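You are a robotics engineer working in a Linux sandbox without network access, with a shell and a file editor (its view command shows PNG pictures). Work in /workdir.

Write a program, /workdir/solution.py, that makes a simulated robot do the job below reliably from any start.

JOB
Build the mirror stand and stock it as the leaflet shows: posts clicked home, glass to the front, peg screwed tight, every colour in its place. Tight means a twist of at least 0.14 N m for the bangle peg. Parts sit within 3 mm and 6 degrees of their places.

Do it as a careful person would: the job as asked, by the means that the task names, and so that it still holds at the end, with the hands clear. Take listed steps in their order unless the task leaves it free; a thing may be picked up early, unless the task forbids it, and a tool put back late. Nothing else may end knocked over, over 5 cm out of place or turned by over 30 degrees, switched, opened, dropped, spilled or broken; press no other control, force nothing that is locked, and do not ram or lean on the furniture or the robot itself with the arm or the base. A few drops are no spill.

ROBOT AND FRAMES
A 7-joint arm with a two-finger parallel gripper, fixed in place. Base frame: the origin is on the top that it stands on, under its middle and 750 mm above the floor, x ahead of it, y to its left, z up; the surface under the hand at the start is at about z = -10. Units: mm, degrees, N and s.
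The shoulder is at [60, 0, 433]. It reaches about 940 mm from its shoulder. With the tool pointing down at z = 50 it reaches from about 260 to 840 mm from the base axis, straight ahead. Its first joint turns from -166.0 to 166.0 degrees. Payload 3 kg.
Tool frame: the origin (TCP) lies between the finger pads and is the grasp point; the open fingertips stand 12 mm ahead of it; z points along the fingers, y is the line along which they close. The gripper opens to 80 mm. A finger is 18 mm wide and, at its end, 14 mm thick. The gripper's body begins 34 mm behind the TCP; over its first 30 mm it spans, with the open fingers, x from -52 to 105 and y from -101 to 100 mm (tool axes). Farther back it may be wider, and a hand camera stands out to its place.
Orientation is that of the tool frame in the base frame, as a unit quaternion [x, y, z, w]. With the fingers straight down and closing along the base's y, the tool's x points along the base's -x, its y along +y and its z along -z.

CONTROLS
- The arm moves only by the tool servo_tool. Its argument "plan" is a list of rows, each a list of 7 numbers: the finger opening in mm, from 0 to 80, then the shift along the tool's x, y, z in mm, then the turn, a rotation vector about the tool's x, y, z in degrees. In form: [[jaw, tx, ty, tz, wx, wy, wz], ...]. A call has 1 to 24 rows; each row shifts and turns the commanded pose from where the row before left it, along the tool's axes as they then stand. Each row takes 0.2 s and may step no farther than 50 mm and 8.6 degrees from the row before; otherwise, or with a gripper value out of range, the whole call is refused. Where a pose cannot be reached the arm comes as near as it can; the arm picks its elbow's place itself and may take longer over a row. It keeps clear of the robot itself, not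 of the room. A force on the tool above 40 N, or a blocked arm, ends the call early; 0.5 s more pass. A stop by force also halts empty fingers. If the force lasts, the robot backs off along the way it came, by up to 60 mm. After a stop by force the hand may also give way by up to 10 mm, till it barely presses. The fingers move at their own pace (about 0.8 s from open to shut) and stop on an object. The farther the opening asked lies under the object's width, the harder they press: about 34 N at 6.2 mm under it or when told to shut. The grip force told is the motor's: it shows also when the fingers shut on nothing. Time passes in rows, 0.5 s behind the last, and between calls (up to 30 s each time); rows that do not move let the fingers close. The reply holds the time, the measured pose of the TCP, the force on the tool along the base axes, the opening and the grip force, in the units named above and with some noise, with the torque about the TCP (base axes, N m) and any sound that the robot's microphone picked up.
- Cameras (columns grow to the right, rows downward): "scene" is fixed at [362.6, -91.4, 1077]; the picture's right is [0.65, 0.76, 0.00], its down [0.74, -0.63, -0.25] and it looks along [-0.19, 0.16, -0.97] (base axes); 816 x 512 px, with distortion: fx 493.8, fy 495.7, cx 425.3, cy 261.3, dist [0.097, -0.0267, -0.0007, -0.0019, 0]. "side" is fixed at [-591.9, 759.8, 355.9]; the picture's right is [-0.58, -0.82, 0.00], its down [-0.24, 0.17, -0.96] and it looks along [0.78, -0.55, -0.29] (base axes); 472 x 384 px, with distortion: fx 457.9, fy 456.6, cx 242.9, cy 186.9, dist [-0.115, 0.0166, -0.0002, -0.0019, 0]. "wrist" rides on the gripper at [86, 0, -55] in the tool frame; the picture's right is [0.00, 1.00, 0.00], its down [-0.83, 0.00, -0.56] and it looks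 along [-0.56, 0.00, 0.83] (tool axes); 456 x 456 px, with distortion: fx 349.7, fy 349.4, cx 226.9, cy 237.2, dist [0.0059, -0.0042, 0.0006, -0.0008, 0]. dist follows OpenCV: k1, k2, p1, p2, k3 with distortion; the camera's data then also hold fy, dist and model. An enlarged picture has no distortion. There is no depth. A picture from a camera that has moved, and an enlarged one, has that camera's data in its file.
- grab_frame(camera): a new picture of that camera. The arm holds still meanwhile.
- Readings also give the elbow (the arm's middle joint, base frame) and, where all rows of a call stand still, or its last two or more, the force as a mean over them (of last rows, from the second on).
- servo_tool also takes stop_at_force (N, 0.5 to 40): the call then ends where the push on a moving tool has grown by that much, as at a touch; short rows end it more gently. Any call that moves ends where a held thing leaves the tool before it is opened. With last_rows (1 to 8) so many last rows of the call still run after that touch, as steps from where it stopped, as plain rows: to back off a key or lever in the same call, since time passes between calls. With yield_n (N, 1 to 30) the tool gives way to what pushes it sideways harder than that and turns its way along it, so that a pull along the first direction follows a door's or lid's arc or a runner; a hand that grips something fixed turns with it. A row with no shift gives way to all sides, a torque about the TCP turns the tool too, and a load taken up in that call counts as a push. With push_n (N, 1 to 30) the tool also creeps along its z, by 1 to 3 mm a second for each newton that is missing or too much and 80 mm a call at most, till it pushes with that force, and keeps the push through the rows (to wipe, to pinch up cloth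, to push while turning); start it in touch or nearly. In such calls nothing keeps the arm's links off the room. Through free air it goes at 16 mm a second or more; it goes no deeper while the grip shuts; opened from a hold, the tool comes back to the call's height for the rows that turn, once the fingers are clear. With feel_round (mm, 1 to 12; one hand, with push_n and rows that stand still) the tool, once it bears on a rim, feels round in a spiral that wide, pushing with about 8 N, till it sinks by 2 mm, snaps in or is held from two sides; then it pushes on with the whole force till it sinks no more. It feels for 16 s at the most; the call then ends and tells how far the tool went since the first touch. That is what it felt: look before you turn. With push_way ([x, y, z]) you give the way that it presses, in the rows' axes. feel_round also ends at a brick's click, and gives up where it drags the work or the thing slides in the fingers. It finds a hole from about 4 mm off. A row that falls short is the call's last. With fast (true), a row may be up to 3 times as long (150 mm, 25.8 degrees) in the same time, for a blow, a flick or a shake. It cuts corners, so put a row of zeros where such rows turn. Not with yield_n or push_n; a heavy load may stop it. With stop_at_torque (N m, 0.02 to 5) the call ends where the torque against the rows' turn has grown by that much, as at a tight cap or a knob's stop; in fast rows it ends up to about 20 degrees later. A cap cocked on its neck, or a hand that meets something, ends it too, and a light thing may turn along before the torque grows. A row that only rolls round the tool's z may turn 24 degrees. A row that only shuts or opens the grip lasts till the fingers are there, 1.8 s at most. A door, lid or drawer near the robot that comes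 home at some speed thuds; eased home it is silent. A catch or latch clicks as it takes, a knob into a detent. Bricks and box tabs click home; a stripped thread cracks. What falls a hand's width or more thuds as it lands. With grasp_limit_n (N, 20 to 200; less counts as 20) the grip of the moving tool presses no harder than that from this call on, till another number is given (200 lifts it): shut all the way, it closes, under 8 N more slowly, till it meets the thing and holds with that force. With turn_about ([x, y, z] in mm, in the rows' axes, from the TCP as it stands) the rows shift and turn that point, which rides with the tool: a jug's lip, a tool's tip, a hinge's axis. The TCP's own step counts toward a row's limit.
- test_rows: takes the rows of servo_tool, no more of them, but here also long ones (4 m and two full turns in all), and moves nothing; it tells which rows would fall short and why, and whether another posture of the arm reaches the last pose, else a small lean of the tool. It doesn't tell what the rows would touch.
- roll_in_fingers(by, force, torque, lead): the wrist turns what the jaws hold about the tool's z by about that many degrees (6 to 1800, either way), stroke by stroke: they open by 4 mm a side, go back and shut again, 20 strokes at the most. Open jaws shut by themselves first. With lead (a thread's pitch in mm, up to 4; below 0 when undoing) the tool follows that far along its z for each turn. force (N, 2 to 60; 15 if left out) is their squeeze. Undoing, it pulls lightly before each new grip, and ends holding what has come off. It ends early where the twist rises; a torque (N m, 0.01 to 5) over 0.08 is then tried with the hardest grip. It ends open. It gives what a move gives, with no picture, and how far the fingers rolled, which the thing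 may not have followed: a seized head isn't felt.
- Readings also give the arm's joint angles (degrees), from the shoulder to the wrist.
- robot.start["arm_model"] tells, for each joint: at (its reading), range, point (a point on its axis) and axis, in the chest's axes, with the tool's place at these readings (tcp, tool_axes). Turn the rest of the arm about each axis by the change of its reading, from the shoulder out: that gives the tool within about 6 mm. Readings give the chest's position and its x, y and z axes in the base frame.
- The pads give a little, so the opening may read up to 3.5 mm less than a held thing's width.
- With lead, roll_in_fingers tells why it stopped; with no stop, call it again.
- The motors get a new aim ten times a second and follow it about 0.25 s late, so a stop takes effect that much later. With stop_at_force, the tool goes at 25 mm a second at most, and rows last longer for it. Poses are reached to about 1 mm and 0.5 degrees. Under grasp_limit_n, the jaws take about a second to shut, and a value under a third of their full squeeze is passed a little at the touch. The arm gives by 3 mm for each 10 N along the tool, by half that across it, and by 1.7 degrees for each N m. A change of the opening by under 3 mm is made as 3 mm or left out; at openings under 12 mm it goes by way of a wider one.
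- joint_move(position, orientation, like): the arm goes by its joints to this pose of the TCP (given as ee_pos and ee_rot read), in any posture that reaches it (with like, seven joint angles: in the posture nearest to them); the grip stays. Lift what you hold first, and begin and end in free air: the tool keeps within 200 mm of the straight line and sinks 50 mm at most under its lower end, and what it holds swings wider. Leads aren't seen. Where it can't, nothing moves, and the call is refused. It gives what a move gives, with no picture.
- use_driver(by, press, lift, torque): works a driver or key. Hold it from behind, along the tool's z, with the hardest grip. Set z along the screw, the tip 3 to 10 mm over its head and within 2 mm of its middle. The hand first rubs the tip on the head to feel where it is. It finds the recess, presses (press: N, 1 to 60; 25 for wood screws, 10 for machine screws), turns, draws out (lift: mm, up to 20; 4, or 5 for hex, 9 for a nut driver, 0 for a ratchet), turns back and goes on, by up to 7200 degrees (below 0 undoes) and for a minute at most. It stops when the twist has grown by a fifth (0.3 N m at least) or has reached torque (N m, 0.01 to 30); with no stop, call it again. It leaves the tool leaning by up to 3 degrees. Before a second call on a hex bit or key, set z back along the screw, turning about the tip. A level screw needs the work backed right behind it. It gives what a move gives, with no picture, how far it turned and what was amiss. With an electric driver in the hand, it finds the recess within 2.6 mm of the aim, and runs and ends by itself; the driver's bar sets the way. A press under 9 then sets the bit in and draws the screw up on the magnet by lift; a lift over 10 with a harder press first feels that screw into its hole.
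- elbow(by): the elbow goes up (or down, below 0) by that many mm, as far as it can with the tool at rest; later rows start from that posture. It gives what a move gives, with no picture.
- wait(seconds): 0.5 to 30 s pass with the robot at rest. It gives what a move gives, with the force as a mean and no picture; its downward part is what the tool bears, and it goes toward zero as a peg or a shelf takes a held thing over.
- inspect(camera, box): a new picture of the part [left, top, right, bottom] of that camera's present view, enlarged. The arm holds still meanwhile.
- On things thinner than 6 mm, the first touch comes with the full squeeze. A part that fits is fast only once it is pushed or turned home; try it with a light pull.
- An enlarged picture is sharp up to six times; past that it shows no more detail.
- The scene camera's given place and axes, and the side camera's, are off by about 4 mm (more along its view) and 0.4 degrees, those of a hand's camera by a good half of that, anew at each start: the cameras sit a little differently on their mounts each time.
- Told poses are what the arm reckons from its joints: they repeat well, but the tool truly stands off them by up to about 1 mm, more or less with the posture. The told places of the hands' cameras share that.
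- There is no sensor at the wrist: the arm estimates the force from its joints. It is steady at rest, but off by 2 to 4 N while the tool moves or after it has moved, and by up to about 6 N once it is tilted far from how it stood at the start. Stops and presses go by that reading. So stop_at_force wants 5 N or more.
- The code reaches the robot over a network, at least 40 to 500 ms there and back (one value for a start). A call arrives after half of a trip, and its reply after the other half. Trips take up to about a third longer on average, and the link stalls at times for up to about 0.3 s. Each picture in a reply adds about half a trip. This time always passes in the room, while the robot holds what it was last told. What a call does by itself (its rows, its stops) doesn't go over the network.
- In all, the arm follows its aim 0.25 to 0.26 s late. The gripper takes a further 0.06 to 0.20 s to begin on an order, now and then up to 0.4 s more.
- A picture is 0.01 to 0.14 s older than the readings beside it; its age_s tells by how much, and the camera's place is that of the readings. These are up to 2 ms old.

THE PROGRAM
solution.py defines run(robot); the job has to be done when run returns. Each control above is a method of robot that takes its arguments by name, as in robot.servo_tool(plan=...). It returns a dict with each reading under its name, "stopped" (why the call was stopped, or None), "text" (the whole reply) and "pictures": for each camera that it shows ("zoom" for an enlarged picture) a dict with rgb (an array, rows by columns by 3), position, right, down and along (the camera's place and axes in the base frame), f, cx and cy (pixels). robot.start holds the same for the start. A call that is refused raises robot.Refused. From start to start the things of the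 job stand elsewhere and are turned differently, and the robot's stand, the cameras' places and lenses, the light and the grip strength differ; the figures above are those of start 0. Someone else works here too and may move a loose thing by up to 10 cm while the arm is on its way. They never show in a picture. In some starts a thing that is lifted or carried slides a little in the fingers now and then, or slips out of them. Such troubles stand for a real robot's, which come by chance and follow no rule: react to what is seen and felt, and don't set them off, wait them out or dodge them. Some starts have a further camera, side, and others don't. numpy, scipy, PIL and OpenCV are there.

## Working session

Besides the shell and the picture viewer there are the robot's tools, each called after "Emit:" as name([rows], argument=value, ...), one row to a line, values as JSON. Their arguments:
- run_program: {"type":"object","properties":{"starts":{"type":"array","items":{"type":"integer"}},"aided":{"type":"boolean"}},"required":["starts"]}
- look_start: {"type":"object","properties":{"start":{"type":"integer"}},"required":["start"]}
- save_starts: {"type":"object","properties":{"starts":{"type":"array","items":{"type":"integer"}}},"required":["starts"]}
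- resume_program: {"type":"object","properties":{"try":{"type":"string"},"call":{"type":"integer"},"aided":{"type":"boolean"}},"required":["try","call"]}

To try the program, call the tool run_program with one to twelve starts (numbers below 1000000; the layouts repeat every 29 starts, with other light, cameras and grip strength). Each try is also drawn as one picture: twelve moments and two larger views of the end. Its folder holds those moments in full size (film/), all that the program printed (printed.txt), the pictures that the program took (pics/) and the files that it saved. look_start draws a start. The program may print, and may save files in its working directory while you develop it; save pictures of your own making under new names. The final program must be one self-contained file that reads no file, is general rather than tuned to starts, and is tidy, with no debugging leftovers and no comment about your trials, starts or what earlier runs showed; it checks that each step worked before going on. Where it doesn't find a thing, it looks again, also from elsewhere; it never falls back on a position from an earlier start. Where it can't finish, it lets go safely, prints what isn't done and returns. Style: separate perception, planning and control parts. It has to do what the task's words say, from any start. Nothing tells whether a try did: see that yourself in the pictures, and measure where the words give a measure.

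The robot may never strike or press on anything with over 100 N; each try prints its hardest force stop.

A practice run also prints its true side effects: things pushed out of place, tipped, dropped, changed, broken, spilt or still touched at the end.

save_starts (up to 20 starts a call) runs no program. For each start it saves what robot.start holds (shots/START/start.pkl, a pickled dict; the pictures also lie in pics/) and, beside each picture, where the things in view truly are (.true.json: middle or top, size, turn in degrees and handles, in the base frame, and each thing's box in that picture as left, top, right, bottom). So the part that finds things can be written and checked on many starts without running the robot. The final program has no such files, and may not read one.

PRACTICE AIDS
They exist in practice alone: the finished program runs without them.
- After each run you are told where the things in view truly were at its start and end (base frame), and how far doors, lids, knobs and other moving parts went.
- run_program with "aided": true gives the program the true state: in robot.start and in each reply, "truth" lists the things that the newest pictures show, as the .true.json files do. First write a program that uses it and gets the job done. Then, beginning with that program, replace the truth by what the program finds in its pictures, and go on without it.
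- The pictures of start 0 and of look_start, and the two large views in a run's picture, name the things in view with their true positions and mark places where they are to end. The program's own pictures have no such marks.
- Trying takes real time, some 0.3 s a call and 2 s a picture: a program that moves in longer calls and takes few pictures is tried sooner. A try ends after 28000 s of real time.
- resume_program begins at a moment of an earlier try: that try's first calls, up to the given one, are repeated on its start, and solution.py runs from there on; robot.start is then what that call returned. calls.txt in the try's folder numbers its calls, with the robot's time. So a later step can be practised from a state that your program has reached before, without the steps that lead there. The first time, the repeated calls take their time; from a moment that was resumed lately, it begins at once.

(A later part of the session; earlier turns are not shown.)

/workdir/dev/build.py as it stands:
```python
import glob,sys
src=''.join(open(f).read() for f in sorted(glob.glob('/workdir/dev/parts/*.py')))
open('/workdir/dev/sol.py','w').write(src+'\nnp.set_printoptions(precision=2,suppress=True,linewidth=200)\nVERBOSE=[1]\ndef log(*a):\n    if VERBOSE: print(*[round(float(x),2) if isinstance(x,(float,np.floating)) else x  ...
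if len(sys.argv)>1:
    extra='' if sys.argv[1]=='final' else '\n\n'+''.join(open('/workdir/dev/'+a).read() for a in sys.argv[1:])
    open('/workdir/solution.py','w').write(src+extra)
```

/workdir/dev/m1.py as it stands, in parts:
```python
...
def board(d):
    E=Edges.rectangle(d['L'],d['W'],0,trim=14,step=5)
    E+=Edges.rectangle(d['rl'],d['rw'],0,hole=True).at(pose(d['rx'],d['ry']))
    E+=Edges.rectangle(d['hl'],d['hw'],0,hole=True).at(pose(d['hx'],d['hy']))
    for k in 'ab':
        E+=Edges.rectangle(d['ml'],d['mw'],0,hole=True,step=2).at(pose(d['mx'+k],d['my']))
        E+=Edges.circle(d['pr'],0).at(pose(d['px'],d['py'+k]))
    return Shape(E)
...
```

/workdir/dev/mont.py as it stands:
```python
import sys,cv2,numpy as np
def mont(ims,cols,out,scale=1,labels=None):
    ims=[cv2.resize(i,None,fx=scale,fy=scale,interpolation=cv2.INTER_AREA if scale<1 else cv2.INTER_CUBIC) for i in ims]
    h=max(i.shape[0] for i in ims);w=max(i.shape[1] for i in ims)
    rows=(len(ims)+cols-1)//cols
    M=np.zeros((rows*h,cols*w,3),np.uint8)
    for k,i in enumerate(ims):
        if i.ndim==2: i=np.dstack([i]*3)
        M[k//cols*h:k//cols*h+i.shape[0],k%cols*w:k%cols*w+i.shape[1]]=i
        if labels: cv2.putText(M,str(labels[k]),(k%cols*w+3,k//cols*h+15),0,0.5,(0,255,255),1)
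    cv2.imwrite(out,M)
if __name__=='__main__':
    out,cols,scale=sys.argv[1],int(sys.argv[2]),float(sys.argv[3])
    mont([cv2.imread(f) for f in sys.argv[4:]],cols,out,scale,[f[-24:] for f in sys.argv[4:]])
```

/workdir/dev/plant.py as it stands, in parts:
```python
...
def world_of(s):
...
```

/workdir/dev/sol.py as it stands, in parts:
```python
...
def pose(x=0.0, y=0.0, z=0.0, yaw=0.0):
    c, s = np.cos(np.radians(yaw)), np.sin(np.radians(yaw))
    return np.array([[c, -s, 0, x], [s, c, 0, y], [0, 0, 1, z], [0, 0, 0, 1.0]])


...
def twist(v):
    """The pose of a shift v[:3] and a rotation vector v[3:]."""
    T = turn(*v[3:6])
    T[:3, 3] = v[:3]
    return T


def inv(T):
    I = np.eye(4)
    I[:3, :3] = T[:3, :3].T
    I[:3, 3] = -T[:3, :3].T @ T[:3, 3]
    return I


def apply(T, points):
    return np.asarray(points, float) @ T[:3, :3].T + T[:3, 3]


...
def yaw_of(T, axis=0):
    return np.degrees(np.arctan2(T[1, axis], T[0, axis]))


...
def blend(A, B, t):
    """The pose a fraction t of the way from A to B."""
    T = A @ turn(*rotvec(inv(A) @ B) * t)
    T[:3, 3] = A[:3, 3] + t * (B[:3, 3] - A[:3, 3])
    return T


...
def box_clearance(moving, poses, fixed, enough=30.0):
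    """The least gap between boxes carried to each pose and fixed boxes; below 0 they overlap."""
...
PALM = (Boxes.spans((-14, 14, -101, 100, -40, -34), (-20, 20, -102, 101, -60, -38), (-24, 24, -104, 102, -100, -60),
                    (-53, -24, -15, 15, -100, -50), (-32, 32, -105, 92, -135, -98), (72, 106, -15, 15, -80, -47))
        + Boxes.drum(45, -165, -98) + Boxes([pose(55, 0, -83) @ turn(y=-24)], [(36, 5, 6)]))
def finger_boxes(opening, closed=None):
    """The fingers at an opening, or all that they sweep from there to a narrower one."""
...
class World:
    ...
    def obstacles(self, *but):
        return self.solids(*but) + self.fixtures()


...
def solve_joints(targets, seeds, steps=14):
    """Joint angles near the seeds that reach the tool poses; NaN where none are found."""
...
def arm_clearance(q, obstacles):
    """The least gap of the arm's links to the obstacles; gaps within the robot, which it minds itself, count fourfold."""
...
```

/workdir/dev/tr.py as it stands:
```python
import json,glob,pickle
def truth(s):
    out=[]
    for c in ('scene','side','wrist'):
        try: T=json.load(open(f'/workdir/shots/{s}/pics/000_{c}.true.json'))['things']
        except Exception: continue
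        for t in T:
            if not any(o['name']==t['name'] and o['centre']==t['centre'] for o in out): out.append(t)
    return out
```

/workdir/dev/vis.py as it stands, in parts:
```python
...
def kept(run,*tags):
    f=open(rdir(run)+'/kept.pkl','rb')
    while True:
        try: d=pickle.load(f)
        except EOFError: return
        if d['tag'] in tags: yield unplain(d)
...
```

```bash
cd /workdir/dev; cat ev.sh lg.sh p.sh pl.sh; ls ../runs | tail -8; ls ../runs/030_start20 | head -20; bash lg.sh 030 20 335 362 | cut -c1-220
```

```text
r=$1; shift
for s in "$@"; do echo "--- $s"; sed 's/  */ /g' /workdir/runs/${r}_start$s/printed.txt | grep -E "Setback|Stopping|TRUE|placed .* False|ENDED|CRASH|Error|refused|again|moved|slid|home|<" | grep -v "snap\|torque grew" | sed 's/(the readings.*//; s/; the commanded pose.*//' | cut -c1-${W:-150}; done
sed 's/  */ /g' /workdir/runs/${1}_start$2/printed.txt | awk -F'[][]' -v a=$3 -v b=$4 '{if($1=="" && $2!="")n=$2+0} n>=a && n<=b && NF>0' | grep -v "^ *$" | grep -v "${X:-MARK}" | sed 's/(the readings.*//; s/; the commanded pose.*//' | cut -c1-${W:-190}
d=$(ls -d /workdir/runs/${1}* | tail -1); echo $d; sed 's/  */ /g' $d/printed.txt | grep -v '^ *$' | cut -c1-${2:-200}
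cd /workdir/dev; python3 build.py; export OMP_NUM_THREADS=1 OPENBLAS_NUM_THREADS=1
a=("$@"); n=${#a[@]}; h=$((n/2))
(python3 plant.py ${a[@]:0:$h} > /tmp/a.txt 2>&1 &  python3 plant.py ${a[@]:$h} > /tmp/b.txt 2>&1; wait); cat /tmp/a.txt /tmp/b.txt | awk 'NF>2'
028_start1
029_start1
030_start0
030_start12
030_start13
030_start20
030_start35
030_start36
board.npy
calls.pkl
calls.txt
film
film.png
kept.pkl
pics
printed.txt
solution.py
[335] check lipstick rack 0.86 0.86 0.77 [0.09 0.28 0.01] [ 0.62 -1.24 -0.43]
[335] placed lipstick rack True 0.25 1.45
[335] == brush holder 0.76 1.51 lean 14.0 [-0. -0.73 46.91] h 0.0 [ -7.87 40.17 -13.31 129.99 -13.79 17.2 -51.2 ] [ 53.38 29.55 6.68 165.15 0. -0.91 13.73]
[339] check brush holder 0.89 0.19 1.0 [-0.27 0.31 -0.02] [-0.06 0.04 -0.09]
[342] at grasp False [ 0.08 -0.3 0.37] [ 0.19 -0.22 0.25]
[343] grip 35.3 36 29.0 [ 0.73 -0.14 -2.1 ]
[354] TRUE MOVE mirror [318.0, 184.0, 81.0] [256.0, 145.0, 81.0] 0 tcp [176.3, 234.6, 87.9]
[354] TRUE MOVE top rail [317.0, 184.0, 150.0] [256.0, 144.0, 150.0] 0 tcp [176.3, 234.6, 87.9]
[354] TRUE MOVE lipstick rack [231.0, 142.0, 21.0] [187.0, 79.0, 21.0] 0 tcp [176.3, 234.6, 87.9]
[354] TRUE MOVE bangle peg [351.0, 40.0, 45.0] [333.0, 18.0, 45.0] 0 tcp [176.3, 234.6, 87.9]
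[354] offset [ 8.47 11. 4.74] [ 0.52 -0.85 -0.8 ]
[354] by joints [ 51.08 21.73 9.1 168.02 0.16 4.1 13.91] [ 52.9 20.7 7.8 166.7 0.7 5.5 13.1]
Setback: the arm does not reach there
[356] TRUE SLIDE brush holder [-15.41 0.46 -10.06]
[356] TRUE MOVE top rail [256.0, 144.0, 150.0] [251.0, 134.0, 150.0] 10 tcp [485.8, -213.9, 186.6]
[356] offset [-12.68 -15.03 -6.14] [-0.33 0.61 0.84]
[357] offset [-13.47 -14.46 -2.92] [-0.42 0.44 0.99]
[358] held 0.47 [-5.28 -0.15 3.32] [ 0. -32.5 0.16]
[362] held 0.84 [ 3.5 0.09 -1.06] [ 0.13 -8.04 -0.13]
Setback: the brush holder cannot be put there as it is held
```

```bash
cd /workdir/dev; cat dev.py; cat plant.py; cat s1.py
```

```text
# ---- dev only
import pickle,time,os,sys,json
np.set_printoptions(precision=2,suppress=True,linewidth=200)
CFG=json.load(open('/workdir/dev/cfg.json'))
KEPT=[];STATE={'n':0,'truth':[]};T0=time.time()
def log(*a): print(f"[{STATE['n']}]",*[round(float(x),2) if isinstance(x,(float,np.floating)) else x for x in a])
def plain(o):
    if isinstance(o,View): return dict(_v=1,told=o.told,tool=o.tool,joints=o.joints,T=o.T,f=o.f,centre=o.centre,png=cv2.imencode('.png',o.rgb.astype(np.uint8))[1],blinds=plain(o.blinds))
    if isinstance(o,Boxes): return dict(_b=1,T=o.T,half=o.half)
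    if isinstance(o,Shape): return dict(_s=1,rows=o.edges.rows,boxes=plain(o.boxes))
    if isinstance(o,World): return dict(_w=1,f={k:v for k,v in o.__dict__.items() if k!='parts'},p={n:{k:v for k,v in p.__dict__.items() if k!='kind'} for n,p in o.parts.items()})
    if isinstance(o,(list,tuple)): return [plain(x) for x in o]
    return copy.deepcopy(o)
def keep(tag,**k):
    with open('kept.pkl','ab') as f: pickle.dump(dict(tag=tag,n=STATE['n'],truth=STATE['truth'],**{a:plain(b) for a,b in k.items()}),f)
def mark(job):
    if STATE.get('last')==STATE['n'] and not STATE.get('end'): raise KeyboardInterrupt
    STATE['last']=STATE['n']
    log('MARK',round(time.time()-T0),'s');keep('mark',world=job.world,mount=job.arm.calibration.__dict__,jaw=job.arm.jaw)
_call=Arm.call
def call(self,control,**k):
    STATE['n']+=1
    try: r=_call(self,control,**k)
    except Setback: STATE['n']-=1;log('refused',np.array(k.get('like',[])),self.joints);raise
    with open('calls.pkl','ab') as f: pickle.dump((STATE['n'],control,k,{a:b for a,b in r.items() if a not in ('pictures','text')}),f)
    if r.get('truth'):
        STATE['truth']=r['truth'];f=STATE['job'].fitter;held=f.part.name.replace('first','grooved').replace('second','grooved') if f.part else None
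        if 'ee_pos' in r:
          near=sorted([t for t in r['truth'] if t['name']==held],key=lambda t:norm(np.array(t['centre'])-r['ee_pos']))
          if near and norm(np.array(near[0]['centre'])-r['ee_pos'])<110:
            c=apply(inv(self.told),near[0]['centre']);o=STATE.get('inhand')
            if o is None or o[0]!=held: STATE['inhand']=(held,c)
            elif norm(c-o[1])>2.6 and self.jaw==0: log('TRUE SLIDE',held,c-o[1]);STATE['inhand']=(held,c)
          if not held: STATE['inhand']=None
          for t in r['truth']:
            if 'post' in t['name']: continue
            o=STATE.setdefault('where',{}).get(t['name']);STATE['where'][t['name']]=None if t['name']==held else t['centre']
            if o is not None and t['name']!=held and norm(np.array(o)-t['centre'])>4: log('TRUE MOVE',t['name'],o,t['centre'],t['tilt'],'tcp',r['ee_pos'])
          if held: STATE.setdefault('where',{})[held]=None
    extra={a:b for a,b in r.items() if not a.startswith('stopped in row') and a not in ('taken','stops so far','every row is in reach') and 'joints allow' not in a and 'times; it' not in a and a not in ('stopped','text','clock','ee_pos','ee_rot','force','mean force','torque','grip_width','grip_force','joint angles','elbow','truth','pictures','chest position','chest axes')}
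    if extra or (r['stopped'] and 'as much as' not in r['stopped']): log('  <',control,extra,r['stopped'] if r['stopped'] and 'as much as' not in r['stopped'] else '')
    return r
Arm.call=call
if CFG.get('aided'):
    SEEN={}
    _look=Arm.look
    def look(self,*a):
        v=_look(self,*a);SEEN.update({(t['name'],str(t['centre']) if 'post' in t['name'] else ''):t for t in STATE['truth']});return v
    Arm.look=look
    _survey=Scout.survey
    def survey(self): _survey(self);keep('truth',all=list(SEEN.values()));return True
    Scout.survey=survey
if 'run' in globals(): _run=run
else: _run=lambda robot: Job(robot).do()
_rec=Job.recover
def rec(self,s):
    _rec(self,s);STATE['sb']=STATE.get('sb',0)+(not isinstance(s,Moved))
    if STATE['sb']>=CFG.get('setbacks',4): raise KeyboardInterrupt
Job.recover=rec
_init=Job.__init__
def init(self,robot):
    _init(self,robot);STATE['job']=self
    if CFG.get('resume'):
        path,n=CFG['resume'];STATE['n']=n
        f=open(f'/workdir/runs/{path}/kept.pkl','rb')
        while True:
            d=pickle.load(f)
            if d['tag']=='mark' and d['n']==n: break
        self.world.__dict__.update(d['world']['f'])
        for k,v in d['world']['p'].items(): self.world.parts[k].__dict__.update(v)
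        for p in self.world.parts.values():
            if p.placed: p.T=self.world.seat(p).T
        self.arm.calibration.__dict__,self.arm.jaw=d['mount'],d['jaw']
        import glob
        self.arm.lenses={c:json.load(open(f'/workdir/runs/{CFG.get("first",path)}/pics/000_{c}.json'))|{'rgb':cv2.imread(f'/workdir/runs/{CFG.get("first",path)}/pics/000_{c}.png')} for c in ('wrist','scene')}
        Scout.survey=lambda self:True;self.world.room=self.world.room.copy()
Job.__init__=init
def run(robot):
    try: _run(robot)
    except (Setback,KeyboardInterrupt) as e: print('ENDED',e)
    except Exception: import traceback;print('CRASH',traceback.format_exc())
    STATE['end']=1
    job=STATE['job'];mark(job)
    if job.world.board is not None: np.save('board.npy',job.world.board)
    print(' '*2600);print('open:',[n for n,p in job.world.parts.items() if not p.placed][:3],round(time.time()-T0),'s')
if CFG.get('script'): exec(open('/workdir/dev/'+CFG['script']).read())
from vis import *
from tr import truth
import time,sys
LAY=pickle.load(open('/workdir/dev/lay.pkl','rb'))
def truth_pose(t,kind):
    c=t['centre'];lying=t['tilt']>30
    if not lying: return pose(*c,t['yaw'])@pose(z=-kind.height/2)
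    y=t['yaw']-(90 if 'brush' in t['name'] else 0)
    return pose(*c,y)@turn(y=t['tilt'])@pose(z=-kind.height/2)
def world_of(s):
    W=World();T=truth(s);d={t['name']:t for t in T};z=d['mirror']['foot_top_z'][0]
    B,A,S=[t.copy() for t in LAY[s]];B[2,3]=z-6+BOARD_THICKNESS
    W.board=B;W.room=B.copy();W.parts_tray=truth_pose(d['mirror'],MIRROR)@pose(0,-95);W.stock_tray=truth_pose(d['white blusher brush'],BLUSHER_BRUSH)@pose(20,-90);W.stock_tray[2,3]=z
    W.leaflet=B@pose(0,158,-21)@turn(x=-30)
    posts=iter(['second post','first post'])
    for t in T:
        p=W.parts[next(posts) if 'post' in t['name'] else t['name']];p.T=truth_pose(t,p.kind)
    return W
def seats(W): return {n:W.seat(W.parts[n]) for st in STEPS for n in st}
if __name__=='__main__':
  for s in map(int,sys.argv[1:]):
    W=world_of(s);t0=time.time();out=[]
    sl=plan_board_slide(W)
    if sl: W.slide(sl.T,sl.by);out.append(f'B{norm(sl.by):.0f}/{sl.station.cost:.0f}')
    for step in map(list,STEPS):
      while step:
        plans=[]
        for n in step:
            p=W.parts[n];seat=W.seat(p)
            plans.append((plan_move(W,p,seat),n,seat))
            if plans[-1][0][0]<6: break
        (c,a,b,to),n,seat=min(plans,key=lambda x:x[0][0]);step.remove(n);p=W.parts[n]
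        for _ in range(3):
            if a: break
            t1=time.time();sl=plan_freeing(W,p)
            if not sl: break
            if sl:
                W.slide(sl.T,sl.by);out.append(f"[{'part' if sl.T is p.T else 'tray'} {n[:8]} {norm(sl.by):.0f}mm c{sl.station.cost:.0f} {time.time()-t1:.0f}s]");c,a,b,to=plan_move(W,p,seat)
        if a is None: out.append(f"**{n[:12]}:T{len(stations(W,p,present_seat(W,p,p.T),p.kind.grasps,True))}G{len(giving_stations(W,p,seat,p.kind.grasps))}")
        elif c>6: out.append(f"{n[:8]}:{c:.0f}/l{a.grasp.lean:.0f}"+('/RE' if to is not seat else ''))
        p.T=seat.T;p.placed=True
    print(s,round(time.time()-t0),' '.join(out),flush=True)
def do(job):
    W,arm,sc=job.world,job.arm,job.scout
    def tr(): return {t['name']:(t['centre'],t['yaw']) for t in STATE['truth'] if t['name'] in('mirror','top rail')}
    def press_drag(T,by,jaw,F):
        for yaw in (90,270):
            tool=T@pose(z=12+40,yaw=yaw)@DOWN
            q,c=postures(tool,W.obstacles());cl=box_clearance(PALM+finger_boxes(jaw),[raised(tool,-37)],W.obstacles()+STAND)[0]
            log('opt',c,cl)
            if np.isfinite(c[0]) and cl>1: break
        sc.travel(q[0]);arm.set_jaw(jaw);arm.move(raised(tool,-34))
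        f0=arm.force
        arm.nudge(-UP*20,step=1,stop_at_force=F);log('pressed',arm.tool[:3,3]-tool[:3,3],arm.force-f0)
        arm.nudge(-UP*.3*F,step=1);log(arm.force-f0,arm.aim[2,3]-arm.told[2,3]);arm.sink=arm.aim.copy()
        for k in range(3):
            arm.call('servo_tool',plan=[[jaw,*map(float,arm.told[:3,:3].T@by/9),0,0,0]]*3);arm.aim=arm.told;log('slid',arm.tool[:3,3]-tool[:3,3],arm.force-f0)
        arm.nudge(UP*50,step=10)
    b0=W.board.copy()
    press_drag(W.board@pose(0,20),W.board[:3,1]*30,80,20)
    views=sc.look_round(BOARD.boxes.at(W.board).corners(),380,2,110)
    b,s=fit_board(views,W,Boxes(),W.board[:3,3],120,36);log('board',s,(inv(b0)@b)[:3,3],yaw_of(inv(b0)@b));W.move_board(b)
    sc.look_over(W.parts_tray[:3,3],1);log(tr())
    press_drag(W.parts['top rail'].T@pose(z=12),W.parts_tray[:3,1]*12,0,12)
    sc.look_over(W.parts_tray[:3,3],1);log(tr())
Job.do=do
```

```bash
cd /workdir/dev; cat > c1.py <<'EOF'
import sys,pickle,numpy as np
np.set_printoptions(precision=1,suppress=True,linewidth=200)
def calls(path):
    f=open(f'/workdir/runs/{path}/calls.pkl','rb')
    while True:
        try: yield pickle.load(f)
        except EOFError: return
if __name__=='__main__':
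    a,b=int(sys.argv[3]),int(sys.argv[4])
    for n,c,k,r in calls(f'{sys.argv[1]}_start{sys.argv[2]}'):
        if a<=n<=b and 'ee_pos' in r: print(n,c[:7],len(k.get('plan',[])),{x:y for x,y in k.items() if x not in('plan','position','orientation','like','box','camera')} or '',r.get('clock'),r['ee_pos'],r['force'],r['grip_width'],np.array(r['joint angles']) if len(sys.argv)>5 else '',str(r['stopped'] or '')[:70],r.get('heard',''))
EOF
python3 c1.py 030 20 343 356 j
```

```text
343 servo_t 3  627.0 [499.1, -197.6, 49.7] [1.0, -0.1, -2.2] 35.3 [-38.9  40.7  12.7 126.4 -53.2  27.4 -24.2]  
344 servo_t 2  628.1 [498.5, -197.4, 67.5] [0.3, 1.8, -3.2] 35.3 [-40.   37.9  14.  128.1 -51.4  28.4 -25.8]  
345 servo_t 3  631.5 [511.7, -183.6, 149.9] [-1.2, -0.5, -1.1] 35.3 [-36.7  23.3  11.7 137.5 -58.3  20.2 -15.2]  
346 joint_m 0  633.5 [520.0, -228.8, 367.1] [0.2, -0.3, -2.9] 35.3 [-29.1  -1.6   6.2 131.1 -17.6  50.8 -14.9]  
347 joint_m 0  634.8 [509.3, -181.6, 458.3] [-1.5, 0.6, -3.6] 35.3 [-22.  -11.8   0.  127.8   0.   64.3 -15. ]  
348 joint_m 0  636.8 [429.2, 144.5, 255.0] [0.7, 0.6, -1.4] 35.3 [-12.6  -4.7  31.5 152.5  24.   39.  -16.4]  
349 joint_m 0  638.8 [353.9, 273.9, 246.6] [-1.1, -0.5, -3.4] 35.3 [ 25.7  -4.1  18.5 155.9 -13.3  28.3 -52.2]  
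350 joint_m 0  639.9 [331.8, 298.3, 246.3] [-0.9, 0.4, -3.3] 35.3 [ 28.   -4.2  21.  156.4 -19.4  26.4 -59.1]  
351 joint_m 0  641.5 [117.0, 450.7, 349.9] [0.4, 0.4, -2.1] 35.3 [ 60.4 -17.2  22.5 157.3 -33.7  15.8 -47.3]  
352 joint_m 0  643.5 [244.2, 382.9, 201.8] [-1.0, 0.8, -1.8] 35.3 [ 52.5   6.8   9.7 157.5  -9.7   5.7  -6.2]  
353 joint_m 0  644.8 [286.6, 323.5, 141.8] [-1.1, 0.1, -1.6] 35.3 [ 49.6  16.1   4.6 157.6  -0.3   1.8  10.2]  
354 servo_t 7  646.8 [176.3, 234.6, 87.9] [21.2, 20.7, 5.2] 35.7 [ 52.9  20.7   7.8 166.7   0.7   5.5  13.1]  
356 servo_t 24  652.6 [485.8, -213.9, 186.6] [1.1, -0.7, -0.9] 35.7 [ -3.9  17.9 -19.5 137.7 -14.1  31.9 -55.5]  
```

```bash
cd /workdir/dev; cat vis.py | head -60; python3 - <<'EOF'
from vis import *
from c1 import calls as cl
K=[d for d in kept('030_start20') if d['tag']=='mark' and d['n']==335]
W=K[0]['world']
C={n:(c,k,r) for n,c,k,r in cl('030_start20')}
r=C[353][2];T=pose(*r['ee_pos']);T[:3,:3]=Rotation.from_quat(r['ee_rot']).as_matrix()
print(W.board[:3,3],yaw_of(W.board))
q=np.array(r['joint angles'])
W.parts['brush holder'].T=None
for row in C[354][1]['plan']:
    T2=T@twist(row[1:])
    for t in (0.25,0.5,0.75,1):
        X=blend(T,T2,t);q=solve_joints(X[None],q)[0]
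        print(apply(inv(W.board),X[:3,3]).round(),box_clearance(PALM+finger_boxes(36),[X],W.obstacles(),30).round(1),arm_clearance(q,W.obstacles()).round(1))
    T=T2
EOF
```

```text
from sol import *
from mont import mont
import pickle,json,glob
def load_pic(path):
    d=json.load(open(path[:-4]+'.json'));d['rgb']=cv2.imread(path)[...,::-1];return d
def draw(view,items,s=1,trust=None):
    im=cv2.resize(np.ascontiguousarray(view.rgb[...,::-1]).astype(np.uint8),None,fx=s,fy=s,interpolation=cv2.INTER_CUBIC)
    for shape,T in items:
        rows=shape.visible(apply(inv(T),view.eye))
        for u,v in (view.project(apply(T,rows[:,:3]))+.5)*s-.5:
            if abs(u)<5000 and abs(v)<5000: cv2.circle(im,(int(u*16),int(v*16)),12,(0,255,0),-1,cv2.LINE_AA,4)
    return im
def ortho(view,T,x0,x1,y0,y1,res,grid=10):
    xs=np.arange(x0,x1,res);ys=np.arange(y1,y0,-res);X,Y=np.meshgrid(xs,ys)
    im=sample(view.rgb,view.project(apply(T,np.dstack([X,Y,0*X]))))[...,::-1]
    im=np.ascontiguousarray(255*(im/255)**.75).astype(np.uint8)
    if grid:
      o=im.copy()
      for g in np.arange(np.ceil(x0/grid)*grid,x1,grid):
        u=int(round((g-x0)/res));cv2.line(o,(u,0),(u,9999),(0,255,0),1)
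      for g in np.arange(np.ceil(y0/grid)*grid,y1,grid):
        u=int(round((y1-g)/res));cv2.line(o,(0,u),(9999,u),(0,255,0),1)
      im=cv2.addWeighted(im,.75,o,.25,0)
      for g in np.arange(np.ceil(x0/grid)*grid,x1,grid): cv2.putText(im,'%g'%g,(int((g-x0)/res)+1,10),0,.33,(0,255,255))
      for g in np.arange(np.ceil(y0/grid)*grid,y1,grid): cv2.putText(im,'%g'%g,(0,int((y1-g)/res)-1),0,.33,(0,255,255))
    return im
def revive(d,mount=None):
    v=View.__new__(View);v.__dict__.update(d);v.blinds=Boxes();v._edge_maps={}
    if mount is not None: v.T=v.told@mount
    return v
def unplain(o):
    if isinstance(o,list): return [unplain(x) for x in o]
    if not isinstance(o,dict): return o
    if '_b' in o: return Boxes(o['T'],o['half'])
    if '_s' in o: return Shape(Edges(np.pad(o['rows'],((0,0),(0,14-o['rows'].shape[1])))),unplain(o['boxes']))
    if '_v' in o:
        t=o['told'];v=View(dict(right=t[:3,0],down=t[:3,1],along=t[:3,2],position=t[:3,3],f=o['f'],cx=o['centre'][0],cy=o['centre'][1],rgb=cv2.imdecode(o['png'],1)))
        v.T=o['T'];v.tool=o.get('tool');v.joints=o.get('joints');v.blinds=unplain(o['blinds']);return v
    if '_w' in o:
        W=World();W.__dict__.update(o['f'])
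        for k,v in o['p'].items(): W.parts[k].__dict__.update(v)
        return W
    return {k:unplain(v) for k,v in o.items()}
def rdir(run):
    r,_,s=str(run).partition('.')
    return glob.glob(f'/workdir/runs/{int(r):03d}_start{s or "*"}')[0]
def kept(run,*tags):
    f=open(rdir(run)+'/kept.pkl','rb')
    while True:
        try: d=pickle.load(f)
        except EOFError: return
        if d['tag'] in tags: yield unplain(d)
def calls(run):
    f=open(rdir(run)+'/calls.pkl','rb')
    while True:
        try: yield pickle.load(f)
        except EOFError: returnTraceback (most recent call last):
  File "<stdin>", line 3, in <module>
  File "/workdir/dev/vis.py", line 48, in kept
    f=open(rdir(run)+'/kept.pkl','rb')
           ~~~~^^^^^
  File "/workdir/dev/vis.py", line 46, in rdir
    return glob.glob(f'/workdir/runs/{int(r):03d}_start{s or "*"}')[0]
                                      ~~~^^^
ValueError: invalid literal for int() with base 10: '030_start20'
```

```bash
cd /workdir/dev; python3 - <<'EOF'
from vis import *
K=[d for d in kept('30.20','mark') if d['n']==335]
W=K[0]['world']
C={n:(c,k,r) for n,c,k,r in calls('30.20')}
r=C[353][2];T=pose(*r['ee_pos']);T[:3,:3]=Rotation.from_quat(r['ee_rot']).as_matrix()
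print(W.board[:3,3],yaw_of(W.board))
q=np.array(r['joint angles'])
W.parts['brush holder'].T=None
for row in C[354][1]['plan']:
    T2=T@twist(row[1:])
    for t in (0.5,1):
        X=blend(T,T2,t);q=solve_joints(X[None],q)[0]
        print(apply(inv(W.board),X[:3,3]).round(),box_clearance(PALM+finger_boxes(36),[X],W.obstacles(),30).round(1),arm_clearance(q,W.obstacles()).round(1))
    T=T2
print((inv(W.board)@T).round(2))
EOF
grep -n "def box_clearance" -A32 parts/10_geom.py; sed -n 352,357p ../runs/030_start20/calls.txt | cut -c1-200; ls ../runs/030_start20/pics | grep -E "^(34|35)" | head -20
```

```text
[279.6  144.8   18.29] -44.13088236030438
[-122.  123.  118.] [22] [60.]
[-124.  113.  113.] [19] [60.]
[-125.  102.  107.] [13] [60.]
[-127.   91.  102.] [3] [60.]
[-128.   80.   97.] [-4] [60.]
[-130.   69.   93.] [-6] [60.]
[-131.   58.   88.] [-5] [60.]
[-132.   47.   84.] [-9] [60.]
[-133.   36.   80.] [-10] [60.]
[-133.   24.   77.] [-7] [60.]
[-134.   13.   73.] [-4] [60.]
[-135.    2.   70.] [4] [60.]
[-135.  -10.   68.] [13] [60.]
[-135.  -21.   65.] [14] [60.]
[[   0.     -1.     -0.   -135.1 ]
 [  -0.97   -0.     -0.24  -21.26]
 [   0.24    0.     -0.97   64.88]
 [   0.      0.      0.      1.  ]]
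164:def box_clearance(moving, poses, fixed, enough=30.0):
165-    """The least gap between boxes carried to each pose and fixed boxes; below 0 they overlap."""
166-    poses = np.asarray(poses).reshape(-1, 4, 4)
167-    gaps = np.full(len(poses), enough)
168-    for T, half in zip(moving.T, moving.half):
169-        A = poses @ T
170-        near = norm(np.maximum(abs(fixed.local(A[:, :3, 3])) - fixed.half[:, None], 0)) - norm(half) < gaps
171-        j, i = np.nonzero(near & (gaps > -5))
172-        Ra = A[i, :3, :3].transpose(0, 2, 1)
173-        R, t = Ra @ fixed.T[j, :3, :3], (Ra @ (fixed.T[j, :3, 3] - A[i, :3, 3])[..., None])[..., 0]
174-        other = fixed.half[j]
175-        gap = np.maximum((abs(t) - half - (abs(R) * other[:, None]).sum(2)).max(1),
176-                         (abs((t[..., None] * R).sum(1)) - other - (abs(R) * half[:, None]).sum(1)).max(1))
177-        k = gap < gaps[i]
178-        axes = unit(np.cross(np.eye(3)[None, :, None], R[k].transpose(0, 2, 1)[:, None]).reshape(-1, 9, 3) + 1e-7)
179-        across = abs((axes * t[k, None]).sum(2)) - abs(axes) @ half - (abs(axes @ R[k]) * other[k, None]).sum(2)
180-        np.minimum.at(gaps, i[k], np.maximum(gap[k], across.max(1)))
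181-    return gaps
182-
183-
184-class Edges:
185-    """Sample points on a shape's edges.
186-
187-    A row holds a point, the edge's direction, the normals of its two faces, whether it
188-    only shows as an outline, and the radius to which it is rounded.
189-    """
190-
191-    def __init__(self, rows=()):
192-        self.rows = np.asarray(rows, float).reshape(-1, 14)
193-        self.points = self.rows[:, :3]
194-
195-    def __add__(self, other):
196-        return Edges(np.vstack([self.rows, other.rows]))
352 643.5 s joint_move
353 644.8 s joint_move
354 646.8 s servo_tool
355 647.1 s test_rows
356 652.6 s servo_tool
357 654.1 s servo_tool
343_zoom.json
343_zoom.png
350_zoom.json
350_zoom.png
```

```bash
cd /workdir/dev; time bash pl.sh 0 1 3 4 6 7 12 13 14 19 20 22 25 27 28 33 35 36; cat top.py | head -40
```

```text
0 11 B37/0 lipstick:7/l0 pink lip:7/l22
1 10 B37/0 lipstick:6/l5
3 11 B37/0
4 23 B18/0 lipstick:6/l0 [tray black po 30mm c0 7s] [part black po 85mm c1 2s]
7 14 B37/0 [part top rail 30mm c1 1s] orange l:13/l50/RE black po:8/l90
12 12 B37/0 bangle p:9/l40/RE
13 10 [tray top rail 65mm c0 1s] top rail:9/l50
14 11 [tray top rail 105mm c0 3s] bangle:7/l15
19 19 B37/0 lipstick:7/l0 [tray black po 45mm c0 6s] black po:6/l90
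20 48 [tray bangle p 85mm c0 23s] bangle p:11/l40/RE [tray black po 30mm c0 6s] [part black po 105mm c1 2s]
22 12 [tray top rail 85mm c0 2s] black po:12/l90/RE
25 18 bangle p:10/l40/RE lipstick:6/l5 [tray black po 30mm c0 6s]
27 11 B37/0 black po:7/l90
28 16 B37/0 brush ho:6/l30 [tray black po 45mm c0 5s]
33 24 B18/0 [tray black po 30mm c0 8s] [part black po 45mm c0 2s]
35 18 B37/0 [tray top rail 30mm c0 6s] [part top rail 45mm c1 1s] top rail:6/l7
36 17 B37/0 [tray top rail 30mm c0 6s] [part top rail 65mm c1 1s] top rail:6/l22
from plant import *
def top(W,extra=(),s=.62,x0=-220,x1=700,y0=-620,y1=620):
    im=np.full((int((x1-x0)*s),int((y1-y0)*s),3),255,np.uint8)
    def dr(B,c):
        for k in range(len(B.T)):
            P=Boxes(B.T[k:k+1],B.half[k:k+1]).corners()
            uv=np.column_stack([(y1-P[:,1])*s,(x1-P[:,0])*s]).astype(np.float32)
            cv2.polylines(im,[cv2.convexHull((uv*16).astype(np.int32))],True,c,1,cv2.LINE_AA,4)
    dr(W.fixtures(),(150,150,150));dr(STAND,(0,0,0));dr(W.solids(),(255,0,0))
    for B in extra: dr(B,(0,0,255))
    return im
if __name__=='__main__':
    ims=[];lab=[]
    for a in sys.argv[1:]:
        s,n=a.split(':');W=world_of(int(s));p=[p for p in W.parts.values() if n in p.name][0];c=p.middle
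        ims.append(top(W,[p.kind.shape.boxes.at(p.T)],.62,c[0]-260,c[0]+260,c[1]-260,c[1]+260));lab.append(f'{a} table {W.table:.0f}')
    mont(ims,4,'/tmp/a.png',1,lab)
real	3m3.602s
user	4m49.321s
sys	0m3.217s
```

```bash
cd /workdir/dev; python3 top.py 4:black 20:black 25:black 33:black 19:black 28:black 20:peg 7:rail 35:rail 36:rail 13:rail 14:rail
```

```text
(no output)
```

View /tmp/a.png

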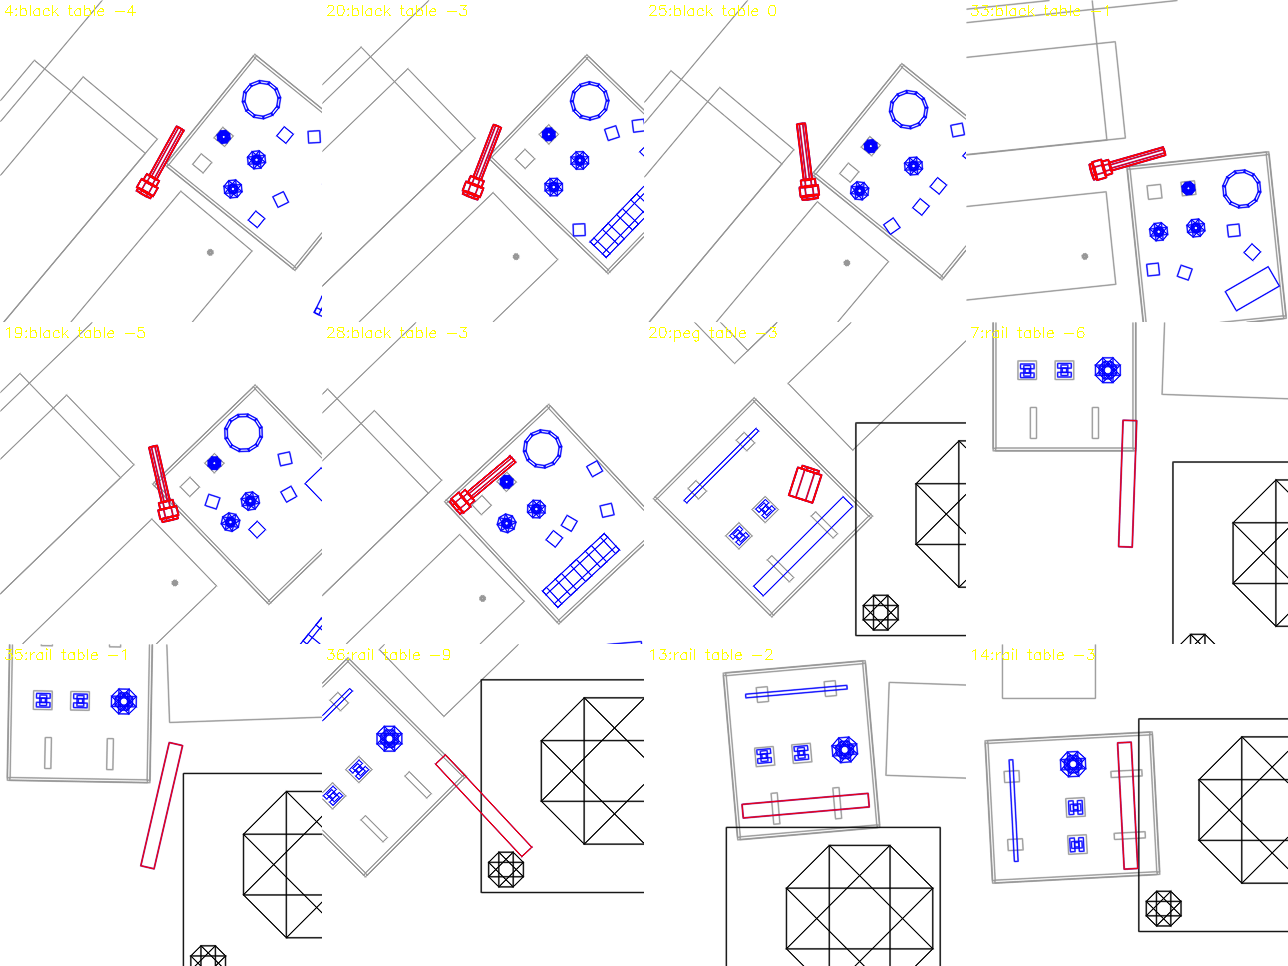

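```bash
cd /workdir/dev; python3 - <<'EOF'
from plant import *
for s in range(40):
    W=world_of(s);B=inv(W.board)
    print(s,B[:2,3].round(),round(yaw_of(B)),round(W.table),end=' | ' if s%3<2 else '\n')
EOF
grep -l "lay.pkl" *.py; cat tr.py | head -20; python3 -c "
from tr import truth
for s,n in ((7,'top rail'),(36,'top rail'),(6,'top rail'),(28,'black powder brush'),(19,'black powder brush')): print(s,[t for t in truth(s) if t['name']==n])"
```

```text
0 [  19. -300.] 52 -10 | 1 [ -12. -305.] 48 -1 | 2 [ -20. -310.] 90 -1
3 [ -22. -333.] 46 -8 | 4 [ -72. -295.] 40 -4 | 5 [ 482. -319.] 132 -7
6 [ 458. -314.] 132 -8 | 7 [  71. -323.] 92 -6 | 8 [ -21. -319.] 88 0
9 [ 478. -312.] 128 -5 | 10 [-161. -310.] 88 -9 | 11 [  78. -332.] 48 -1
12 [  61. -314.] 130 -2 | 13 [-204. -307.] 92 -2 | 14 [-350. -360.] 0 -3
15 [-109. -324.] 92 -4 | 16 [ -32. -314.] 86 -3 | 17 [  27. -304.] 96 -1
18 [ 500. -288.] 178 -9 | 19 [  -9. -304.] 46 -5 | 20 [ -83. -302.] 46 -3
21 [-121. -326.] 88 -5 | 22 [-313. -328.] 94 -8 | 23 [-114. -338.] 86 -7
24 [ -20. -335.] 50 -8 | 25 [ -14. -325.] 40 0 | 26 [ -50. -337.] 84 -3
27 [ -60. -318.] 40 -8 | 28 [ -15. -347.] 46 -3 | 29 [ -93. -306.] 96 -8
30 [  -8. -316.] 48 -5 | 31 [ -14. -311.] 92 -3 | 32 [ -19. -329.] 46 -9
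33 [ -57. -301.] 84 -1 | 34 [  36. -268.] 86 -3 | 35 [  59. -312.] 88 -1
36 [ -33. -329.] 46 -9 | 37 [ -16. -320.] 88 -9 | 38 [-120. -309.] 38 -1
39 [ -48. -317.] 44 -6 | lay.py
plant.py
import json,glob,pickle
def truth(s):
    out=[]
    for c in ('scene','side','wrist'):
        try: T=json.load(open(f'/workdir/shots/{s}/pics/000_{c}.true.json'))['things']
        except Exception: continue
        for t in T:
            if not any(o['name']==t['name'] and o['centre']==t['centre'] for o in out): out.append(t)
    return out
7 [{'name': 'top rail', 'centre': [112.0, 288.0, 7.0], 'size': [204.0, 22.0, 12.0], 'yaw': -2.0, 'tilt': 4, 'foot_top_z': [-6.0, 20.0], 'box': [462, 342, 539, 368]}]
36 [{'name': 'top rail', 'centre': [-56.0, 211.0, 4.0], 'size': [204.0, 22.0, 12.0], 'yaw': 43.0, 'tilt': 4, 'foot_top_z': [-9.0, 17.0], 'box': [550, 271, 582, 327]}]
6 [{'name': 'top rail', 'centre': [512.0, 406.0, -2.0], 'size': [204.0, 22.0, 12.0], 'yaw': -58.0, 'tilt': 0, 'foot_top_z': [-8.0, 4.0], 'box': [462, 332, 552, 358]}]
28 [{'name': 'black powder brush', 'centre': [514.0, 121.0, 14.0], 'size': [32.0, 32.0, 123.0], 'yaw': -140.0, 'tilt': 85, 'foot_top_z': [-10.0, 39.0], 'box': [373, 92, 398, 142]}]
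19 [{'name': 'black powder brush', 'centre': [454.0, 119.0, 12.0], 'size': [32.0, 32.0, 123.0], 'yaw': -77.0, 'tilt': 89, 'foot_top_z': [-11.0, 34.0], 'box': [488, 357, 515, 412]}]
```

```bash
cd /workdir; for f in runs/02[5-7]_start*/printed.txt runs/030_start*/printed.txt; do sed 's/  */ /g' $f | grep -A5 "== lipstick rack" | grep -E "== lip|check lip|at grasp" | cut -c1-110 | awk -v f=$(echo $f | cut -d/ -f2) 'NR==1{print f} {print}'; done
```

```text
027_start10
[241] == lipstick rack 0.38 1.0 lean 0.0 [ 0. 0. 25.] h 2.0 [-83.18 41.45 -0.05 148.91 0. -10.33 -78.99] [ -71
[245] check lipstick rack 0.85 0.85 1.0 [ 1.13 -0.15 -0.16] [-0.03 -0.17 -0.11]
[248] at grasp True [ -0.93 -1.22 -15.63] [-0.23 0.03 -0.74]
[261] == lipstick rack 0.39 1.0 lean 0.0 [ 0. 0. 25.] h 2.0 [-84.46 41.67 4.69 148.34 17.54 -10.39 86.02] [ -7
[267] check lipstick rack 0.8 0.85 1.0 [-0.25 -0.03 -0.1 ] [-0.03 0.03 0.08]
[270] at grasp False [ 0.39 -0.7 0.07] [ 0.35 0.02 -0.09]
[306] == lipstick rack 2.0 3.71 lean 0.0 [33. -0. 25.] h 2.0 [ -97.35 45.42 22.25 149.85 -128.81 20.3 53.85] [
[311] check lipstick rack 0.84 0.14 0.87 [ 0.28 -0.25 0.11] [ 0.07 -0.23 0.02]
[314] at grasp False [-0.37 0.08 -0.54] [0.12 0.19 0.21]
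027_start17
[243] == lipstick rack 1.58 1.11 lean 0.0 [ 0. 0. 25.] h 2.0 [-112.82 41.74 21.8 149.28 -121.24 16.83 -146.04]
[257] check lipstick rack 0.76 0.58 0.84 [-0.71 -0.4 -0.29] [-0.03 0.27 -0.23]
[260] at grasp False [-0.49 -0.17 -0.18] [-0.24 0.15 -0.18]
027_start2
[275] == lipstick rack 0.94 1.18 lean 0.0 [ 0. 0. 25.] h 2.0 [-70.83 38.9 9.1 151.72 29.21 -11.73 88.37] [ 63.
[289] check lipstick rack 0.8 0.61 0.91 [-0.71 -0.06 0.18] [ 0. 0.34 -0.13]
[292] at grasp False [0.01 0.67 0.56] [-0.33 0.17 -0.13]
027_start3
[242] == lipstick rack 2.68 4.26 lean 0.0 [-63.65 0. 25. ] h 9.0 [-16.49 39.99 -0.02 150.66 0. -10.64 -61.92] 
[253] check lipstick rack 0.89 0.79 0.67 [-0.02 0.66 0.13] [ 0.11 -0.09 0.11]
[256] at grasp False [ 0.18 0.58 -0.05] [ 0.03 0.08 -0.07]
027_start8
[306] == lipstick rack 0.38 1.16 lean 0.0 [ 0. 0. 25.] h 2.0 [-61.59 38.18 0.02 153.81 0. -12. -65.63] [ 64.42
[310] check lipstick rack 0.84 0.64 1.0 [ 0.31 -0.6 0.28] [ 0.03 -0.23 0.16]
[313] at grasp False [-0.01 -0.08 0.42] [ 0.11 0.2 -0.1 ]
030_start12
[318] == lipstick rack 1.81 1.11 lean 0.0 [ 0. 0. 25.] h 2.0 [-101.49 39.05 -0.05 160. 0. -19.01 -61.64] [ 21.
[322] check lipstick rack 0.88 0.72 1.0 [ 0.57 -0.18 -0.17] [-0.15 -0.17 -0.04]
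[325] at grasp True [ -0.62 -0.19 -15.26] [ 0.17 -0.09 -0.38]
[339] == lipstick rack 2.11 1.83 lean 5.0 [ 0. 0.26 30.99] h 0.0 [-72.48 37.99 -14.23 145.99 118.86 13.9 17.18
[344] check lipstick rack 0.81 0.68 1.0 [-0.42 -0.22 -0.24] [0.27 0.38 0.01]
[347] at grasp False [-0.36 0.66 0.51] [-0.17 -0.1 -0.17]
030_start13
[253] == lipstick rack 0.38 1.02 lean 0.0 [ 0. 0. 25.] h 2.0 [-93.25 40.71 -0.07 143.24 0. -3.93 -54.68] [-42.
[257] check lipstick rack 0.82 0.74 1.0 [-0.67 -0.03 -0.2 ] [-0.21 -0.2 0.1 ]
[260] at grasp True [ -0.82 -0.47 -15.39] [ 0.04 0.01 -0.21]
[273] == lipstick rack 0.52 1.02 lean 0.0 [ 0. 0. 25.] h 2.0 [-87.21 41.37 1.93 140.03 42.7 -1.89 90.24] [-42.
[277] check lipstick rack 0.82 0.65 1.0 [-0.08 1.05 -0.42] [-0. 0.02 0.07]
[280] at grasp False [-0.29 0.11 0.41] [-0.05 -0.1 0.33]
030_start20
[279] == lipstick rack 1.21 2.66 lean 0.0 [-33. 0. 25.] h 8.0 [-23.69 39.43 0.01 145.45 0. -4.89 -69.72] [ -18
[283] check lipstick rack 0.84 0.81 0.87 [ 0.24 0.74 -0.21] [ 0.15 -0.21 -0.08]
[286] at grasp True [ -1.39 -0.48 -15.24] [-0.02 0.29 -0.19]
[299] == lipstick rack 1.42 2.66 lean 0.0 [33. -0. 25.] h 8.0 [-24.86 39.58 10.54 153.23 28.77 -14.03 89.23] [
[306] check lipstick rack 0.8 0.63 0.89 [-0.45 -0.33 0.29] [-0.34 0.33 -0.21]
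[309] at grasp False [-0.72 -0.33 0.3 ] [0.13 0.13 0.29]
030_start36
[530] == lipstick rack 3.1 4.26 lean 0.0 [-63.65 0. 31. ] h 9.0 [-17.99 39.24 -0.15 146.41 0. -5.64 -64.77] [ 
[535] check lipstick rack 0.88 0.8 0.73 [0.86 0.24 0.04] [ 0.16 -0.08 0.02]
[538] at grasp True [-1.51 -0.02 -9.85] [-0.01 0.26 -0.26]
[582] == lipstick rack 3.79 4.35 lean 5.0 [63.65 0.26 30.99] h 9.0 [ 25.46 39.76 -16.75 147.09 125.69 16.55 19
[587] check lipstick rack 0.85 0.35 0.73 [-0.37 0.07 0.09] [-0.35 0.39 -0.11]
[590] at grasp False [ 0.33 -0.19 0.34] [ 0.2 -0.05 -0.51]
```

```bash
cd /workdir/dev; n=$(sed 's/  */ /g' ../runs/030_start13/printed.txt | grep "== black" | head -1 | sed 's/^\[\([0-9]*\)\].*/\1/'); W=170 bash lg.sh 030 13 $n $((n+110)) | head -70
```

```text
[487] check bangle 0.59 0.7 0.66 [ 0.18 -0.78 0.13] [ 0.03 0.01 -0. ]
[487] placed bangle True 0.81 0.03
[487] == black powder brush 0.08 2.29 lean 0.0 [ 0. 0. 114.] h 0.0 [-57.18 34.15 0.29 123.25 0. 23.44 4.51] [ -7.81 18.85 -29.53 161.4 -102.63 -9.38 -51.99]
[491] check black powder brush 0.81 0.84 0.8 [-0.07 -0.02 -0.15] [-0.1 0.05 0.34]
[494] at grasp False [-0.17 0.11 0.31] [0.05 0.08 0.26]
[495] grip 29.5 30 41.9 [0.75 1.14 2.54]
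[506] by joints [ 38.38 21.93 -71.92 157.18 -125.47 -25.85 -22.65] [ 38.4 21.6 -71.9 157.2 -125.7 -25.5 -22.5]
[508] board 0.79 [ 1.77 0.24 -0. ] 0.02
[509] held 0.38 [ 0.36 -0.13 0.11] [ 0.24 -0.11 0. ]
[512] above [-0.57 -1.11 44.28] [ 0.01 0.14 -0.15] [0.7 0.9 3.1]
[513] sink True [-0.19 -1.23 38.97] [0.1 0.7 4.1]
[514] sink True [-0.19 -1.33 38.97] [0.5 0.5 3.8]
[517] above [-0.48 1.68 43.78] [-0.15 0.1 -0.15] [0.6 0.5 1.6]
[518] sink True [-0.69 1.98 38.97] [-0.1 1. 3.8]
[519] sink True [-0.69 1.88 38.97] [0.4 1. 3.5]
[522] above [ 0.75 -1.01 43.88] [ 0.11 0.08 -0.15] [-0.5 0.6 2.5]
[523] sink True [ 0.7 -1.63 39.17] [0.2 1.3 2.6]
[524] sink True [ 0.6 -1.73 39.07] [0.5 1.6 2.4]
[527] above [-1.05 -0.3 44.38] [ 0.21 0.03 -0.25] [0.4 0.6 1.8]
[528] sink True [-0.7 -0.63 38.87] [1.4 1.3 3.5]
[529] sink True [-0.8 -0.73 38.77] [1.2 0.9 3.6]
[532] above [ 1.85 -0.01 43.88] [ 0.21 0.03 -0.15] [-1. 1.6 1.5]
[533] sink True [ 2.1 -0.32 38.67] [-0.7 0.4 4. ]
[534] sink True [ 2. -0.43 38.57] [-0.7 0.4 3.5]
[537] above [-0.78 -1.07 44.18] [ 0.13 0.34 -0.15] [1.2 0.6 1.4]
[538] sink True [-0.1 -1.22 38.87] [1. 0.6 3.8]
[539] sink True [-0.1 -1.32 38.87] [0.9 0.4 2.7]
[542] above [ 0.54 1.13 44.38] [ 0.13 0.34 -0.15] [-0.6 1.9 2.5]
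[543] sink True [ 1.31 0.48 38.77] [-0.7 1.4 2.7]
[544] sink True [ 1.11 0.78 38.67] [-0.3 1.1 1.8]
[548] board 0.77 [-0.21 0.19 -0. ] -0.16
[549] held 0.35 [-0.22 -0.14 -0.04] [ 0.11 -0.46 0. ]
[552] above [ 0.57 -0.66 43.22] [-0.05 0.3 -0.16] [0. 0.7 1.6]
[553] sink True [ 0.35 0.05 38.81] [0. 0.8 3.4]
[554] sink True [ 0.35 0.05 38.71] [-0.1 1. 3.5]
[557] above [-1.33 2.26 44.02] [ 0.11 0.34 -0.16] [0.3 1.8 1.7]
[558] sink True [-0.75 1.95 38.61] [-0.2 0.7 3.3]
[559] sink True [-0.75 2.05 38.61] [-0.1 0.3 3.7]
[562] above [ 0.76 -2.46 44.42] [-0.01 0.15 0. ] [-1.2 0.9 3.7]
[563] sink True [ 1.25 -1.95 38.81] [-0.4 -0.6 3.6]
[564] sink True [ 1.25 -2.25 38.71] [-0.4 -0.8 5.2]
[567] above [-1.93 3.66 43.92] [ 0.05 0.25 -0.16] [1.3 0.3 1.6]
[568] sink True [-1.45 3.35 38.61] [0.2 1.4 3.1]
[569] sink True [-1.55 3.35 38.61] [-0.2 1.3 3.4]
[572] above [ 1.96 -3.96 44.12] [-0.01 0.15 -0.25] [0.2 2.4 1.6]
[573] sink True [ 2.04 -3.65 38.51] [1. 1.3 4.3]
[574] sink True [ 2.04 -3.75 38.51] [0.5 1.3 4. ]
[577] above [-2.94 0.25 44.12] [0.09 0.09 0.1 ] [0.6 0.9 3.5]
[578] sink True [-2.16 -0.05 38.5 ] [-1.3 0.9 5. ]
[579] sink True [-2.16 -0.15 38.41] [-1.2 1. 4.8]
[582] above [ 2.58 -0.07 43.52] [ 0.09 0.09 -0.41] [0.3 1. 2.4]
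[583] sink True [ 2.44 0.15 38.2 ] [-1.1 1.4 3.4]
[584] sink True [ 2.44 0.05 38.2 ] [-1.2 1.1 3.9]
[587] above [-1.53 -2.63 44.12] [ 0.07 0.5 -0.26] [0.1 1.1 3.1]
[588] sink True [-1.26 -2.15 38.3 ] [ 0.4 -0.2 4.6]
[589] sink True [-1.26 -2.35 38.3 ] [0.6 0.4 4.7]
[592] above [ 1.6 2.35 44.42] [ 0.25 0.13 -0.15] [0.8 0.1 3.1]
[593] sink True [ 1.75 1.56 38.1 ] [-0.2 0.8 4.9]
[594] sink True [ 1.75 1.46 38.1 ] [0. 0.7 5.2]
[597] above [-2.9 5.55 44.52] [ 0.25 0.13 -0.16] [0.1 1. 2.5]
```

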